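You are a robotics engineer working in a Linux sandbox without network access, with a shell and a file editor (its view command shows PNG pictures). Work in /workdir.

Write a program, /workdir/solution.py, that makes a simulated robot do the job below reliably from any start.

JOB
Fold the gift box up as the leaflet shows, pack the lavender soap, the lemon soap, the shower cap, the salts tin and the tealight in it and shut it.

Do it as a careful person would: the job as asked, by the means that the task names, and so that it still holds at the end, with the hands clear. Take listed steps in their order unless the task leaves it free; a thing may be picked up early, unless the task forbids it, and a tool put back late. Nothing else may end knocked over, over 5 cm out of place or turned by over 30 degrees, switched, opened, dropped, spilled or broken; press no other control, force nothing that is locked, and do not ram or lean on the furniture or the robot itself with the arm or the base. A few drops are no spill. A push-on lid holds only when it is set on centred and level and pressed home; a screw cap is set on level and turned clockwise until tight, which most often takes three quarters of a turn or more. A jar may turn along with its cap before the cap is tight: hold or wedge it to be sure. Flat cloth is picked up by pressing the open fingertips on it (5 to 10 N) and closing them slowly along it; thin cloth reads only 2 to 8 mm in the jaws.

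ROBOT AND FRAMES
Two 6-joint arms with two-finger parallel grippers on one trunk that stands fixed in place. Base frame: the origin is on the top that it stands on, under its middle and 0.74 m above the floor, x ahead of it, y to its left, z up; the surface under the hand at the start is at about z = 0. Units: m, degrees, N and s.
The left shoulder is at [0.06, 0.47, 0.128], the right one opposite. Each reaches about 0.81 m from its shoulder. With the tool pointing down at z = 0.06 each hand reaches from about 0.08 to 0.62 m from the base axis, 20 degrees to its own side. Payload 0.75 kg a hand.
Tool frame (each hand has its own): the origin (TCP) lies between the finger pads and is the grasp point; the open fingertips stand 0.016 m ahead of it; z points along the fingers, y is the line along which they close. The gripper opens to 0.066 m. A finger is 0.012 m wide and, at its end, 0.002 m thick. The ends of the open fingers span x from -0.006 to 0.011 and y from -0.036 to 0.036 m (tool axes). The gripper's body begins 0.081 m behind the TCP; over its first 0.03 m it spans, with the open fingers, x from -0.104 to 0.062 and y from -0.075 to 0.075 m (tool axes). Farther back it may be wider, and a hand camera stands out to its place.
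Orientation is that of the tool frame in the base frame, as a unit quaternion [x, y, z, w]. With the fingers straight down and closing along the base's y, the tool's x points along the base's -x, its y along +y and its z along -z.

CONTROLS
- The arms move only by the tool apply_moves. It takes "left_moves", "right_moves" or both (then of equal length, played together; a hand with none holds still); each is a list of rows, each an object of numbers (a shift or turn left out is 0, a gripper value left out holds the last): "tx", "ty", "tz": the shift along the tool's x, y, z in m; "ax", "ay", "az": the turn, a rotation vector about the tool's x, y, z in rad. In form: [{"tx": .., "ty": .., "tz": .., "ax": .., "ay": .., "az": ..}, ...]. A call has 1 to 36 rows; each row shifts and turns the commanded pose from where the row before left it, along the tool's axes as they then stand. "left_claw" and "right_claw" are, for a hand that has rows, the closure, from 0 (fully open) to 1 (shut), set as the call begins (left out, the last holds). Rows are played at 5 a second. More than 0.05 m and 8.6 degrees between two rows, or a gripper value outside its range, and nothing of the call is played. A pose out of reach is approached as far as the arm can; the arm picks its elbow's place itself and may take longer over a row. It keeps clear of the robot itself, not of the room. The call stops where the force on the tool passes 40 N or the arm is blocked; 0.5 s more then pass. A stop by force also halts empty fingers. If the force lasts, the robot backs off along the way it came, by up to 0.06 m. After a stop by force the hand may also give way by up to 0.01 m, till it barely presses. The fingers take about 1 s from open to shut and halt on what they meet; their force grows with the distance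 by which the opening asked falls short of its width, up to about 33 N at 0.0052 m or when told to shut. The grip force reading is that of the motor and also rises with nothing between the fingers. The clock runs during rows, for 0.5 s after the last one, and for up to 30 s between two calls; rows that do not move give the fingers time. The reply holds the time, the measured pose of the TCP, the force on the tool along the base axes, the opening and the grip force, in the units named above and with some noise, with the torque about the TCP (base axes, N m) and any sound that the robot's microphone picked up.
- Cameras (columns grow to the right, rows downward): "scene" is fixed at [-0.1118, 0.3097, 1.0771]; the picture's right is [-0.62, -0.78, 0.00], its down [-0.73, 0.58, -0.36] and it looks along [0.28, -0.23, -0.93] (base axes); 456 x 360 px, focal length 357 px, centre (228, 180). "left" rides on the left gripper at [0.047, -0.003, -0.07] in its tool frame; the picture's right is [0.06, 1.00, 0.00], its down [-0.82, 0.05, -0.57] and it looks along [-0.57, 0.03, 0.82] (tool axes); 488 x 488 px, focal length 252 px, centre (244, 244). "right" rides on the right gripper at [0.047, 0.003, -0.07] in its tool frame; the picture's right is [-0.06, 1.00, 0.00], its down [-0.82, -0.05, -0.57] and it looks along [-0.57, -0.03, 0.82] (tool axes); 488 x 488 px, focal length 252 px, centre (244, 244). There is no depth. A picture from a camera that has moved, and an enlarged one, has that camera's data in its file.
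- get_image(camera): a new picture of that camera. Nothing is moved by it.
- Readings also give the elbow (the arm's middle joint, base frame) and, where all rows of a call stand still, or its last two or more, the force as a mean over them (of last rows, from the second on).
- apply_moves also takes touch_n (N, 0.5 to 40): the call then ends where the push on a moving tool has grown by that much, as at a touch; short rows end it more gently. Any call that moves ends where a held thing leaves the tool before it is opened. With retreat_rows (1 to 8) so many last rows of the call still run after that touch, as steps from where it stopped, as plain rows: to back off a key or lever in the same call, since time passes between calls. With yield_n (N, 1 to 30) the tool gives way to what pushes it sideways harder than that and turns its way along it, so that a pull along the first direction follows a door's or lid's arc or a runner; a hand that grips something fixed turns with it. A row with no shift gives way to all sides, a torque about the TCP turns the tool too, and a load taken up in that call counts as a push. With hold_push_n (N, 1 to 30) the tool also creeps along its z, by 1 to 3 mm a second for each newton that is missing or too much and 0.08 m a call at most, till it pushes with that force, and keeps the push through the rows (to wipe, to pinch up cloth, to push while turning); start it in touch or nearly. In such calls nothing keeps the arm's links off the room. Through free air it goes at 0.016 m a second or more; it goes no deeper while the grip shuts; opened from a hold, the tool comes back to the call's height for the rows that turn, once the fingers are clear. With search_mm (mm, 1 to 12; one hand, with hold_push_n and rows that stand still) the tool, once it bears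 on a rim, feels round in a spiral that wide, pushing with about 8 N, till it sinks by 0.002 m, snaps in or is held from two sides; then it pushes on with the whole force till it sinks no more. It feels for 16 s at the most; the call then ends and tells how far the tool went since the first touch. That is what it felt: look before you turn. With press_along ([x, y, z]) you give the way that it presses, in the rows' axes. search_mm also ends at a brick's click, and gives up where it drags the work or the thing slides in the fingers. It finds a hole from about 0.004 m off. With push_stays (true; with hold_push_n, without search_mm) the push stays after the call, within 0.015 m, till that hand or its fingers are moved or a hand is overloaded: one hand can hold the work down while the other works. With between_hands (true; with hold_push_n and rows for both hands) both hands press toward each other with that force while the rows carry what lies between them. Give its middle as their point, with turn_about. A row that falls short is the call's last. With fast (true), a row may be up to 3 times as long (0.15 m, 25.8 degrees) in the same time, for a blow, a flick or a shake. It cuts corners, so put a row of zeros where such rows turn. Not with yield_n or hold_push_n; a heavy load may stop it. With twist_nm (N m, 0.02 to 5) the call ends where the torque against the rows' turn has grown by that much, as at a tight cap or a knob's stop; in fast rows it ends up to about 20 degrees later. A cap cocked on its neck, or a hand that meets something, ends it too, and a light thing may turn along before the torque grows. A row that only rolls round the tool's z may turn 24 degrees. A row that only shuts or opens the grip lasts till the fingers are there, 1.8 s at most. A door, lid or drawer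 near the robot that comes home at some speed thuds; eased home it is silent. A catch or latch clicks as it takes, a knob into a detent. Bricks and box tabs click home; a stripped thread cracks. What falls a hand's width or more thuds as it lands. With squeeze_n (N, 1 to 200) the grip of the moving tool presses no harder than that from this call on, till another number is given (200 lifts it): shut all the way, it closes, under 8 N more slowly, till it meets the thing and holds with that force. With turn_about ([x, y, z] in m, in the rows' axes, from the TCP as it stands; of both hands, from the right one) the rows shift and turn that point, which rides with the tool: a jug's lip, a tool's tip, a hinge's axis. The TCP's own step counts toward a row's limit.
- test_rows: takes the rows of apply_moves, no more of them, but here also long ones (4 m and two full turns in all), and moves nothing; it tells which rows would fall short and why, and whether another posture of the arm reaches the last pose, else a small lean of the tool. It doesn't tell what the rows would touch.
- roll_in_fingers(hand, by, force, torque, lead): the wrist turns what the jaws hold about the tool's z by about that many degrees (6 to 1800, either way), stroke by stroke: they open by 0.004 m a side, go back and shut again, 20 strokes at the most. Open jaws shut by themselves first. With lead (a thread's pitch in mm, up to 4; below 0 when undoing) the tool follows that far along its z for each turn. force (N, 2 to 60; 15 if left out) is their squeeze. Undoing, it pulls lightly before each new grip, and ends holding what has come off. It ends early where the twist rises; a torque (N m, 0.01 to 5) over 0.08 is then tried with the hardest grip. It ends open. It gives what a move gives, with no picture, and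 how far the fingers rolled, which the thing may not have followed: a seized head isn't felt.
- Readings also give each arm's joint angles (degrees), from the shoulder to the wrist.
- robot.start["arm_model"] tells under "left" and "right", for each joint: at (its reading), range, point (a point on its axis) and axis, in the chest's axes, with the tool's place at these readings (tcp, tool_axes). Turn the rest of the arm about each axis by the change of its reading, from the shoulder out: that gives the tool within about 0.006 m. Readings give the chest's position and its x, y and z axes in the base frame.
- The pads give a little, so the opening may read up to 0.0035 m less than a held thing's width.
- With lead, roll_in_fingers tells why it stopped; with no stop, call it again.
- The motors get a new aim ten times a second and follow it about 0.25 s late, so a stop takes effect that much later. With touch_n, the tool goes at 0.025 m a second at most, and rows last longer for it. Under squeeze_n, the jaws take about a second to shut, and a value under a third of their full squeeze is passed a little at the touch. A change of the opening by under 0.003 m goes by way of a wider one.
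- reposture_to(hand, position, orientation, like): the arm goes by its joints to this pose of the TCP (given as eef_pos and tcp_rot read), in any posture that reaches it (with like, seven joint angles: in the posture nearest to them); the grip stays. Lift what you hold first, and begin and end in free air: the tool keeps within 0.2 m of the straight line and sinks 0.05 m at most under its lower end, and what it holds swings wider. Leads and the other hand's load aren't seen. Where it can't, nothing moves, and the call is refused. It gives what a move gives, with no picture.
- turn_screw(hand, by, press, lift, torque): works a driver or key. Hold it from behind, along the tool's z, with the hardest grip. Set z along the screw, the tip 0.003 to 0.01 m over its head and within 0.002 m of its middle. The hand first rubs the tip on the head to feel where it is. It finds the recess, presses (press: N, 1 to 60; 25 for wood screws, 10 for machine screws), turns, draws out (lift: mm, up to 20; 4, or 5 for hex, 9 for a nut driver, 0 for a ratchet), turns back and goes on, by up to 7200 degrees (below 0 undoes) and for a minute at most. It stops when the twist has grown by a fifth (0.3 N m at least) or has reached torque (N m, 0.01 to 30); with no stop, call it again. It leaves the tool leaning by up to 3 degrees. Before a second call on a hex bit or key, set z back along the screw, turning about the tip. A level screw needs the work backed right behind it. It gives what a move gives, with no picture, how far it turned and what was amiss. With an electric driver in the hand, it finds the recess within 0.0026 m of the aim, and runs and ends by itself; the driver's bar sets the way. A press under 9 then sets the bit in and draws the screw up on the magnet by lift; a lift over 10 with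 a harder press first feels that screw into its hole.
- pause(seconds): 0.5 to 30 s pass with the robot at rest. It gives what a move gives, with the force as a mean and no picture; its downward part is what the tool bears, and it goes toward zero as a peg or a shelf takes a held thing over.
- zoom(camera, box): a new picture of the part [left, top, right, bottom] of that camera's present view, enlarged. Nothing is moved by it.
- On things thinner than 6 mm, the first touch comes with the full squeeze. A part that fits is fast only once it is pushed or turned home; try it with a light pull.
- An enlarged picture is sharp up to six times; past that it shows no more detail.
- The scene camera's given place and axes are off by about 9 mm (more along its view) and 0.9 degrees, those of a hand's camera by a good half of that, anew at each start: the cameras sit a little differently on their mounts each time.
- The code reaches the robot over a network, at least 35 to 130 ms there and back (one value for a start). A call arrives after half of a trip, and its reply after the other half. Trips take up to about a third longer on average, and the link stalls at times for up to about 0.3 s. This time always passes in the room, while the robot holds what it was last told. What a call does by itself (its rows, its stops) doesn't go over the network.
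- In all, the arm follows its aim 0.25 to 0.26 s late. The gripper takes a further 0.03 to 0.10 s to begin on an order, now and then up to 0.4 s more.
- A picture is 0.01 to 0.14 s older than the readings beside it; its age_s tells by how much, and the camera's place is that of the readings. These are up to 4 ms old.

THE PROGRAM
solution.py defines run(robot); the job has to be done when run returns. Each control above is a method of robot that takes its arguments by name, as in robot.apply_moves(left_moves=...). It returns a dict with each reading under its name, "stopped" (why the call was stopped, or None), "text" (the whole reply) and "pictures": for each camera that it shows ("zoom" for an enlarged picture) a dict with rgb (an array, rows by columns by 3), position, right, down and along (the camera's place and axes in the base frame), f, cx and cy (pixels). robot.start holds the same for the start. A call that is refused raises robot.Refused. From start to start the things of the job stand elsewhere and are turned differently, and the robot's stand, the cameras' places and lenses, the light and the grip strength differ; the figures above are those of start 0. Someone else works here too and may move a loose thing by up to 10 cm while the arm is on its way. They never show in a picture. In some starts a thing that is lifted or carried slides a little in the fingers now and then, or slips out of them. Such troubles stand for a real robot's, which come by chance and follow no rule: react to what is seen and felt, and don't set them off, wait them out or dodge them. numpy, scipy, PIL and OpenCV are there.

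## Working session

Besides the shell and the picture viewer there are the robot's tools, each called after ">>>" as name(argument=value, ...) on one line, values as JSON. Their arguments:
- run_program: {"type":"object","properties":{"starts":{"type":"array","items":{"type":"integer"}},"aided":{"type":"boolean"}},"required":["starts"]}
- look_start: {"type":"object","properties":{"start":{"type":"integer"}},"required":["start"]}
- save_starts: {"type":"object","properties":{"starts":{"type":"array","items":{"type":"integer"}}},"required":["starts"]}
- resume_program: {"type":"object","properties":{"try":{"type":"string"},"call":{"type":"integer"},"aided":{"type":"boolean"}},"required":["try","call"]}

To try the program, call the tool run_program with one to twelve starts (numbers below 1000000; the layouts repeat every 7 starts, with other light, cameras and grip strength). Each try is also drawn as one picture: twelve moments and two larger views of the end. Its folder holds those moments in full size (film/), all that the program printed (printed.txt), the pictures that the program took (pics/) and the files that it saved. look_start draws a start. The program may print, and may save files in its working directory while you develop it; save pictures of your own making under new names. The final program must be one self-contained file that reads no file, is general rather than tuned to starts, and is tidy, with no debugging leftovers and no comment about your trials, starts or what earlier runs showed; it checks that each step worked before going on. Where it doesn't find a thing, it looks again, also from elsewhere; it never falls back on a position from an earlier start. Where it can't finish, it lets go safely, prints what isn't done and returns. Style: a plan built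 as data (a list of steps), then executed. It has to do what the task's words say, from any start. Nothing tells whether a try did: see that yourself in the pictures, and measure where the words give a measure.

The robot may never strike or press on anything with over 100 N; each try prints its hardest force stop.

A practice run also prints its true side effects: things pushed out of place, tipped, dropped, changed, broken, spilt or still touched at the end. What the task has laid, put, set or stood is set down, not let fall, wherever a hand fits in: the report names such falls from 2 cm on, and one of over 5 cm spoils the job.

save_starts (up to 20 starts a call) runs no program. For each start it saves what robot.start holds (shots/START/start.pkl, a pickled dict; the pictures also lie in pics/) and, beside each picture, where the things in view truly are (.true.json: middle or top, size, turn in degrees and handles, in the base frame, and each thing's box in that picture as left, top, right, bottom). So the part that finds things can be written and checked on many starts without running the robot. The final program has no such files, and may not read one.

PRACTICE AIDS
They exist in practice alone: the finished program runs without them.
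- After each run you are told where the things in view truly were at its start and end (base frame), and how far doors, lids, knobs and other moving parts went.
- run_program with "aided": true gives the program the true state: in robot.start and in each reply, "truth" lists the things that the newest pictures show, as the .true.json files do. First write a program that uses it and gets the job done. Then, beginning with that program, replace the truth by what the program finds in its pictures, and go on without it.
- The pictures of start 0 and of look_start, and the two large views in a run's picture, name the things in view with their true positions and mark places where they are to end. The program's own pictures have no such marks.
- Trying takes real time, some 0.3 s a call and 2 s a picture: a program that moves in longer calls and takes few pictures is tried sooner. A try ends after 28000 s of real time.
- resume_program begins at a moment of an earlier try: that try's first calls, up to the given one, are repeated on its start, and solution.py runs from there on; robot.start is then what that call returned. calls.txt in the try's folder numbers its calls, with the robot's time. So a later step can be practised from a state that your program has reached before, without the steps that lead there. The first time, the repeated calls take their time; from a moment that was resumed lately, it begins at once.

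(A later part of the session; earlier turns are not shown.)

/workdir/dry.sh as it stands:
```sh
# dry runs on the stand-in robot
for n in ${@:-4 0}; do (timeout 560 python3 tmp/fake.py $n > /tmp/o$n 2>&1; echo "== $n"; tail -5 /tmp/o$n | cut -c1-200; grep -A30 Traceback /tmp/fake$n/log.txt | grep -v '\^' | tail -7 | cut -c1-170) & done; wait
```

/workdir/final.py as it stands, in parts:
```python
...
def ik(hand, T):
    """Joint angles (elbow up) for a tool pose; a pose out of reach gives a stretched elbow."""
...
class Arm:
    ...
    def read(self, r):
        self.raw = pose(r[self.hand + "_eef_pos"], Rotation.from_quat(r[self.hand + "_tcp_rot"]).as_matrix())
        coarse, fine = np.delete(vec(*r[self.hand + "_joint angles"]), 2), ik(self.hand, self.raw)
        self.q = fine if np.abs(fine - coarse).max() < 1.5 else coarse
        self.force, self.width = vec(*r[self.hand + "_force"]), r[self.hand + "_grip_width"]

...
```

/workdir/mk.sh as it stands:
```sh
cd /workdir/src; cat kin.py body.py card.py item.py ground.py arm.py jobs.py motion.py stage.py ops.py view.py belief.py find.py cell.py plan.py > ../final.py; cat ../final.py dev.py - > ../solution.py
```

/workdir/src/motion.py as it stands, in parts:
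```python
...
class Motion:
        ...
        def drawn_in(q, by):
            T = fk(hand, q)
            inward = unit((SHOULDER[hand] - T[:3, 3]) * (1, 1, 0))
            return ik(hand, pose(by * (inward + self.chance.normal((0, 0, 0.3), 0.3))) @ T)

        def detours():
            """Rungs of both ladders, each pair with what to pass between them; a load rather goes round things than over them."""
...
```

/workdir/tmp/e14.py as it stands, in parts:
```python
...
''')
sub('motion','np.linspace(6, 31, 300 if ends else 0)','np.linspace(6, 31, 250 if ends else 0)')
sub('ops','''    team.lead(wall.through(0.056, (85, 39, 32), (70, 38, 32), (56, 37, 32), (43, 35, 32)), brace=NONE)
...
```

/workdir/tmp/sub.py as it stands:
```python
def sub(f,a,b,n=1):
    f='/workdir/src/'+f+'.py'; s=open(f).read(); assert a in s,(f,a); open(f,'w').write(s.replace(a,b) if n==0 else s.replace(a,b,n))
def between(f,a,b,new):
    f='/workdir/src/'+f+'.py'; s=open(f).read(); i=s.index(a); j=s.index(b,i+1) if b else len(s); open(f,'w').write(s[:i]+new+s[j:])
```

```bash
cd /workdir && ls && wc -l src/*.py && grep -n "drawn_in" src/*.py
```

```text
dry.sh
final.py
ground.pkl
lib0.py
log.txt
mk.sh
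old
pics
runs
shots
show.sh
solution.py
src
start0
sum.sh
tmp
   110 src/arm.py
   243 src/belief.py
    74 src/body.py
    89 src/card.py
   242 src/cell.py
    99 src/dev.py
   162 src/find.py
    43 src/ground.py
    34 src/item.py
   324 src/jobs.py
   159 src/kin.py
   208 src/motion.py
   302 src/ops.py
   135 src/plan.py
   354 src/stage.py
   155 src/view.py
  2733 total
src/motion.py:143:        def drawn_in(q, by):
src/motion.py:160:                yield i, j, [drawn_in(q, 0.007 * spread * self.chance.random()) for q in (up[i], down[j])]
```

```bash
cd /workdir && cat src/motion.py
```

```text
# ---------------------------------------------------------------- moving both arms
REST = vec(0, -25, 105, 0, 95, 0)


class Motion:
    """The robot's arms, among the things that are believed to be on the table."""

    def __init__(self, robot):
        self.robot, self.reply, self.clicks = robot, robot.start, 0
        self.caution, self.setbacks = 0.0, 0
        self.arms = {hand: Arm(hand, robot.start) for hand in SIGN}
        self.box, self.angles, self.items, self.ground = np.eye(4), dict.fromkeys(NAMES, 0.0), {}, None
        self.chance = np.random.default_rng(0)

    def take(self, reply):
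        self.reply = reply
        self.clicks += reply["text"].count("click")
        for arm in self.arms.values():
            arm.read(reply)

    def play(self, paths, push=None, claw=None, carrying=False, **limits):
        """Lead hands along their paths together; push gives forces (N) and claw the jaws' openings (m)."""
        paths = {hand: self.arms[hand].eased(list(path)) for hand, path in paths.items()}
        length = max(len(path) for path in paths.values())
        groups = {hand: self.arms[hand].rows(path + [path[-1]] * (length - len(path)), (push or {}).get(hand, NONE))
                  for hand, path in paths.items()}
        rows = {hand: [] for hand in paths}
        for step in zip(*groups.values()):
            for hand, group in zip(groups, step):
                rows[hand] += group + [{}] * (max(map(len, step)) - len(group))
        claws = {hand + "_claw": float(np.clip(1 - width / OPEN, 0, 1)) for hand, width in (claw or {}).items()}
        for k in range(0, max(map(len, rows.values())), 36):
            moves = {hand + "_moves": rows[hand][k:k + 36] for hand in rows}
            self.take(self.robot.apply_moves(**moves, **claws, **limits))
            if "out of reach" in self.reply["text"]:
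                for hand in paths:
                    self.arms[hand].halt()
                self.caution = min(self.caution + 0.004, 0.012)
                raise Short("a pose was out of reach")
            if self.reply["stopped"]:
                pushing = {hand: (arm.aim, arm.push) for hand, arm in self.arms.items() if arm.push.any()}
                for arm in self.arms.values():
                    arm.halt()
                if "left the tool" not in self.reply["stopped"] or carrying:
                    raise Trouble(self.reply["stopped"])
                ends = {hand: [T] for hand, (T, _) in pushing.items()} | {hand: paths[hand][-1:] for hand in paths}
                return self.play(ends, {hand: force for hand, (_, force) in pushing.items()}, claw, True)

    def go(self, hand, goal, step=0.03, push=NONE, **limits):
        self.play({hand: blend(self.arms[hand].aim, goal, step)}, {hand: push}, **limits)

    def jaws(self, hand, width, rows=3, **limits):
        self.play({hand: [self.arms[hand].aim] * rows}, None, {hand: width}, **limits)

    def wait(self, seconds):
        self.take(self.robot.pause(seconds=seconds))

    def poise(self, goals, height=0.009, **limits):
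        """Bring hands down to just above their goals, where it shows by how much each arm runs high or low."""
        self.play({hand: blend(self.arms[hand].aim, raised(T, height), 0.015) for hand, T in goals.items()}, **limits)
        for hand in goals:
            self.arms[hand].trim()

    def press(self, goals):
        """Set fingertips down on something firm, lightly at first."""
        self.poise(goals)
        for force, least in ((3, 0), (12, -0.003)):
            self.play({hand: blend(self.arms[hand].aim, T, 0.005) for hand, T in goals.items()}, dict.fromkeys(goals, -force * Z))
            for hand in goals:
                self.arms[hand].bear(least)

    def let_up(self):
        """Lift the hands that press on the card."""
        paths = {hand: blend(arm.aim, raised(arm.aim, 0.035), 0.018) for hand, arm in self.arms.items() if arm.push.any()}
        if paths:
            self.play(paths)

    def leeway(self, hand, q, width, other=False):
        """Room left till the robot's own guard stops an arm; if asked, also for coming near the other arm."""
        arm, partner = self.arms[hand], self.arms[OTHER[hand]]
        a = arm.felt(q, width)
        room = own_gap(hand, q - arm.offset, a)
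        if other:
            room = np.minimum(room, gap(a, balls(partner.hand, partner.q, partner.width)) - 0.008)
        return room - self.caution

    def back_off(self):
        """After a stop: lift the hands that are down among the things, aslant where the robot itself is in the way."""
        for hand, arm in self.arms.items():
            goals = pose(0.07 * Z + np.r_[[NONE], 0.04 * turn(2, np.arange(0, 360, 45)) @ X]) @ arm.aim
            room = np.minimum(self.leeway(hand, ik(hand, goals), arm.width, True), 0)
            for goal in goals[np.argsort(-room, kind="stable")[:3]] if arm.pose[2, 3] < 0.13 else []:
                with contextlib.suppress(Trouble):
                    self.go(hand, goal, 0.015)
                    break

    @property
    def lying(self):
        """Whether back wall and lid are down on the table, or nearly."""
        return self.angles["back"] + self.angles["lid"] < 28

    def placed(self):
        return [item for item in self.items.values() if item.pose is not None]

    def item_balls(self, without=None):
        return np.concatenate([np.zeros((0, 4))] + [item.balls for item in self.placed() if item is not without])

    def holds(self, item):
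        """Whether an item lies within the walls."""
        x, y, z = apply(np.linalg.inv(self.box), item.pose[:3, 3])
        return self.angles["front"] > 80 and abs(x) < HX - 0.012 and abs(y) < HY - 0.015 and z < 0.03

    def contents(self):
        """Points on top of the packed items, in the box frame."""
        tops = [item.balls[:, :3] + 0.008 * Z for item in self.placed() if self.holds(item)]
        return apply(np.linalg.inv(self.box), np.concatenate([np.zeros((0, 3))] + tops))

    def route(self, hand, goal, width, load):
        """A path through free air, or None: straight up, across by the joints, and straight down."""
        arm, other = self.arms[hand], self.arms[OTHER[hand]].balls
        items, card = self.item_balls(load), apply(self.box, card_points(self.angles))
        carried = np.zeros((0, 4)) if load is None else vec((0.014, 0, 0.004, 0.026), (-0.014, 0, 0.004, 0.026))

        def room(q, skip=0):
            a = balls(hand, q, width)
            b = np.concatenate([with_radii(apply(fk(hand, q), carried[:, :3]), carried[:, 3]), a], 1)
            b = b[:, skip and skip + len(carried):]
            return np.min([self.leeway(hand, q, width, True), mast_gap(a, 0.036), gap(a, other) - 0.012, self.ground.gap(b) - 0.004,
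                           gap(b, items) - 0.005, point_gap(b, card) - 0.01, table_gap(b) - 0.005], 0)

        def ladder(T):
            """Joint angles on the way straight up from a pose, as far as that way is clear."""
            q = ik(hand, np.array([raised(T, h) for h in np.arange(0, 0.3, 0.02)]))
            clear = np.array([room(q, FINGERS), point_gap(balls(hand, q, width)[:, :FINGERS], card) - 0.012])
            return q[:np.argmax(np.r_[(clear < np.minimum(clear[:, :1], 0) - 0.004).any(0), True])]

        def across(a, b):
            n = max(len(blend(fk(hand, a), fk(hand, b), 0.042, 7.2)), int(np.abs(b - a).max() / 7.2) + 1)
            return a + (b - a) * np.arange(1, n + 1)[:, None] / n

        def drawn_in(q, by):
            T = fk(hand, q)
            inward = unit((SHOULDER[hand] - T[:3, 3]) * (1, 1, 0))
            return ik(hand, pose(by * (inward + self.chance.normal((0, 0, 0.3), 0.3))) @ T)

        def detours():
            """Rungs of both ladders, each pair with what to pass between them; a load rather goes round things than over them."""
            for k in range(0 if load is None or not ends else 120):
                i, j = ends[self.chance.integers(min(1 + k // 12, len(ends)))]
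                between, T = (up[i] + down[j]) / 2, fk(hand, (up[i] + down[j]) / 2)
                T[:3, 3] = fk(hand, np.array([up[i], down[j]]))[:, :3, 3].mean(0) + min(0.01 * k, 0.1) * self.chance.normal(size=3) * (1, 1, 0)
                yield i, j, [np.r_[ik(hand, T)[:5], between[5]]]
            for i, j in ends[:40:2] + ends[40::9]:
                yield i, j, []
            for spread in np.linspace(6, 31, 250 if ends else 0):
                i, j = ends[self.chance.integers(len(ends))]
                yield i, j, [(up[i] + down[j]) / 2 + spread * self.chance.normal((0, -0.5, 0, 0, 0, 0), (1, 1, 1, 0.5, 1, 1))]
                yield i, j, [drawn_in(q, 0.007 * spread * self.chance.random()) for q in (up[i], down[j])]

        if gap(balls(hand, ik(hand, goal), width), other) < 0.008:
            return None
        up, down = ladder(arm.aim), ladder(goal)
        least = min(0, room(up[:1], FINGERS)[0], room(down[:1], FINGERS)[0]) - 0.003
        ends = list(itertools.product(np.flatnonzero(room(up) > least), np.flatnonzero(room(down) > least)))
        ends.sort(key=lambda e: e[0] + e[1] + 0.5 * abs(e[0] - e[1]))
        path = None
        for i, j, via in detours():
            middle = np.concatenate([across(a, b) for a, b in zip([up[i], *via], [*via, down[j]])])
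            stops = np.r_[up[i:i + 1], middle]
            clear = room(np.r_[middle, (stops[1:] + stops[:-1]) / 2]).min()
            if clear > (least if path is None else min(least + 0.002, 0)):
                least, path = clear, list(fk(hand, np.r_[up[i:0:-2][::-1], middle, down[:j][::2][::-1]][:-1])) + [goal]
            if least > 0:
                break
        return path

    def travel(self, hand, goal, claw=None, load=None, spare=2):
        """Go to a pose through free air; the other arm makes way if it has to."""
        arm, other = self.arms[hand], OTHER[hand]
        width, arm.rise, arm.sag = max(arm.width, claw or 0), 0.0, 0.0
        path = self.route(hand, goal, width, load)
        try:
            if path is None and np.abs(self.arms[other].goal - REST).max() > 8:
                away = self.route(other, fk(other, REST), self.arms[other].width, None)
                if away:
                    self.play({other: away})
                    path = self.route(hand, goal, width, load)
            if path is None:
                raise Trouble("no free way for the %s hand" % hand)
            self.play({hand: path}, None, None if claw is None else {hand: claw}, load is not None)
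            arm.learn()
        except Short:
            if not spare:
                raise
            self.travel(hand, goal, claw, load, spare - 1)

    def bring(self, goals):
        """Bring hands to their poses, each with its opening; the one whose place is free goes first."""
        self.let_up()
        order = sorted(goals, key=lambda h: gap(balls(h, ik(h, goals[h][0]), OPEN), self.arms[OTHER[h]].balls) < 0.02)
        for hand in order * 2:
            if not close_to(self.arms[hand].aim, goals[hand][0], 0.003, 1):
                self.travel(hand, *goals[hand])

    def rest(self):
        self.bring({hand: (fk(hand, REST), None) for hand in SIGN})
```

```bash
cd /workdir && cat > tmp/e16.py <<'EOF'
exec(open('/workdir/tmp/sub.py').read())
between('src/motion.py', "        def drawn_in(q, by):", "        def detours():", "")
sub('src/motion.py', "                yield i, j, [drawn_in(q, 0.007 * spread * self.chance.random()) for q in (up[i], down[j])]\n", "")
sub('src/motion.py', "np.linspace(6, 31, 250 if ends else 0)", "np.linspace(6, 31, 300 if ends else 0)")
sub('src/motion.py', "yield i, j, [np.r_[ik(hand, T)[:5], between[5]]]", "yield i, j, [np.r_[ik(hand, T)[:5], between[5]]]")
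EOF
cat tmp/sub.py; python3 tmp/e16.py; sed -n 135,160p src/motion.py; sh mk.sh </dev/null; time sh dry.sh 4 2
```

```text
def sub(f,a,b,n=1):
    f='/workdir/src/'+f+'.py'; s=open(f).read(); assert a in s,(f,a); open(f,'w').write(s.replace(a,b) if n==0 else s.replace(a,b,n))
def between(f,a,b,new):
    f='/workdir/src/'+f+'.py'; s=open(f).read(); i=s.index(a); j=s.index(b,i+1) if b else len(s); open(f,'w').write(s[:i]+new+s[j:])
            q = ik(hand, np.array([raised(T, h) for h in np.arange(0, 0.3, 0.02)]))
            clear = np.array([room(q, FINGERS), point_gap(balls(hand, q, width)[:, :FINGERS], card) - 0.012])
            return q[:np.argmax(np.r_[(clear < np.minimum(clear[:, :1], 0) - 0.004).any(0), True])]

        def across(a, b):
            n = max(len(blend(fk(hand, a), fk(hand, b), 0.042, 7.2)), int(np.abs(b - a).max() / 7.2) + 1)
            return a + (b - a) * np.arange(1, n + 1)[:, None] / n

        def drawn_in(q, by):
            T = fk(hand, q)
            inward = unit((SHOULDER[hand] - T[:3, 3]) * (1, 1, 0))
            return ik(hand, pose(by * (inward + self.chance.normal((0, 0, 0.3), 0.3))) @ T)

        def detours():
            """Rungs of both ladders, each pair with what to pass between them; a load rather goes round things than over them."""
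            for k in range(0 if load is None or not ends else 120):
                i, j = ends[self.chance.integers(min(1 + k // 12, len(ends)))]
                between, T = (up[i] + down[j]) / 2, fk(hand, (up[i] + down[j]) / 2)
                T[:3, 3] = fk(hand, np.array([up[i], down[j]]))[:, :3, 3].mean(0) + min(0.01 * k, 0.1) * self.chance.normal(size=3) * (1, 1, 0)
                yield i, j, [np.r_[ik(hand, T)[:5], between[5]]]
            for i, j in ends[:40:2] + ends[40::9]:
                yield i, j, []
            for spread in np.linspace(6, 31, 250 if ends else 0):
                i, j = ends[self.chance.integers(len(ends))]
                yield i, j, [(up[i] + down[j]) / 2 + spread * self.chance.normal((0, -0.5, 0, 0, 0, 0), (1, 1, 1, 0.5, 1, 1))]
                yield i, j, [drawn_in(q, 0.007 * spread * self.chance.random()) for q in (up[i], down[j])]
== 4
The box is folded, packed and shut.
ok sim 975 cpu 31.9
== 2
The box is folded, packed and shut.
ok sim 1180 cpu 58.4Traceback (most recent call last):
  File "/workdir/tmp/e16.py", line 2, in <module>
    between('src/motion.py', "        def drawn_in(q, by):", "        def detours():", "")
    ~~~~~~~^^^^^^^^^^^^^^^^^^^^^^^^^^^^^^^^^^^^^^^^^^^^^^^^^^^^^^^^^^^^^^^^^^^^^^^^^^^^^^^
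  File "<string>", line 4, in between
FileNotFoundError: [Errno 2] No such file or directory: '/workdir/src/src/motion.py.py'

real	0m59.538s
user	1m19.324s
sys	0m11.004s
```

```bash
cd /workdir && cat > tmp/e16.py <<'EOF'
exec(open('/workdir/tmp/sub.py').read())
between('motion', "        def drawn_in(q, by):", "        def detours():", "")
sub('motion', "                yield i, j, [drawn_in(q, 0.007 * spread * self.chance.random()) for q in (up[i], down[j])]\n", "")
sub('motion', "np.linspace(6, 31, 250 if ends else 0)", "np.linspace(6, 31, 300 if ends else 0)")
EOF
python3 tmp/e16.py; grep -n "drawn_in" src/*.py; sh mk.sh </dev/null; time sh dry.sh 4 2
```

```text
== 4
The box is folded, packed and shut.
ok sim 974 cpu 32.4
== 2
The box is folded, packed and shut.
ok sim 1167 cpu 60.2
real	1m1.358s
user	1m18.993s
sys	0m13.408s
```

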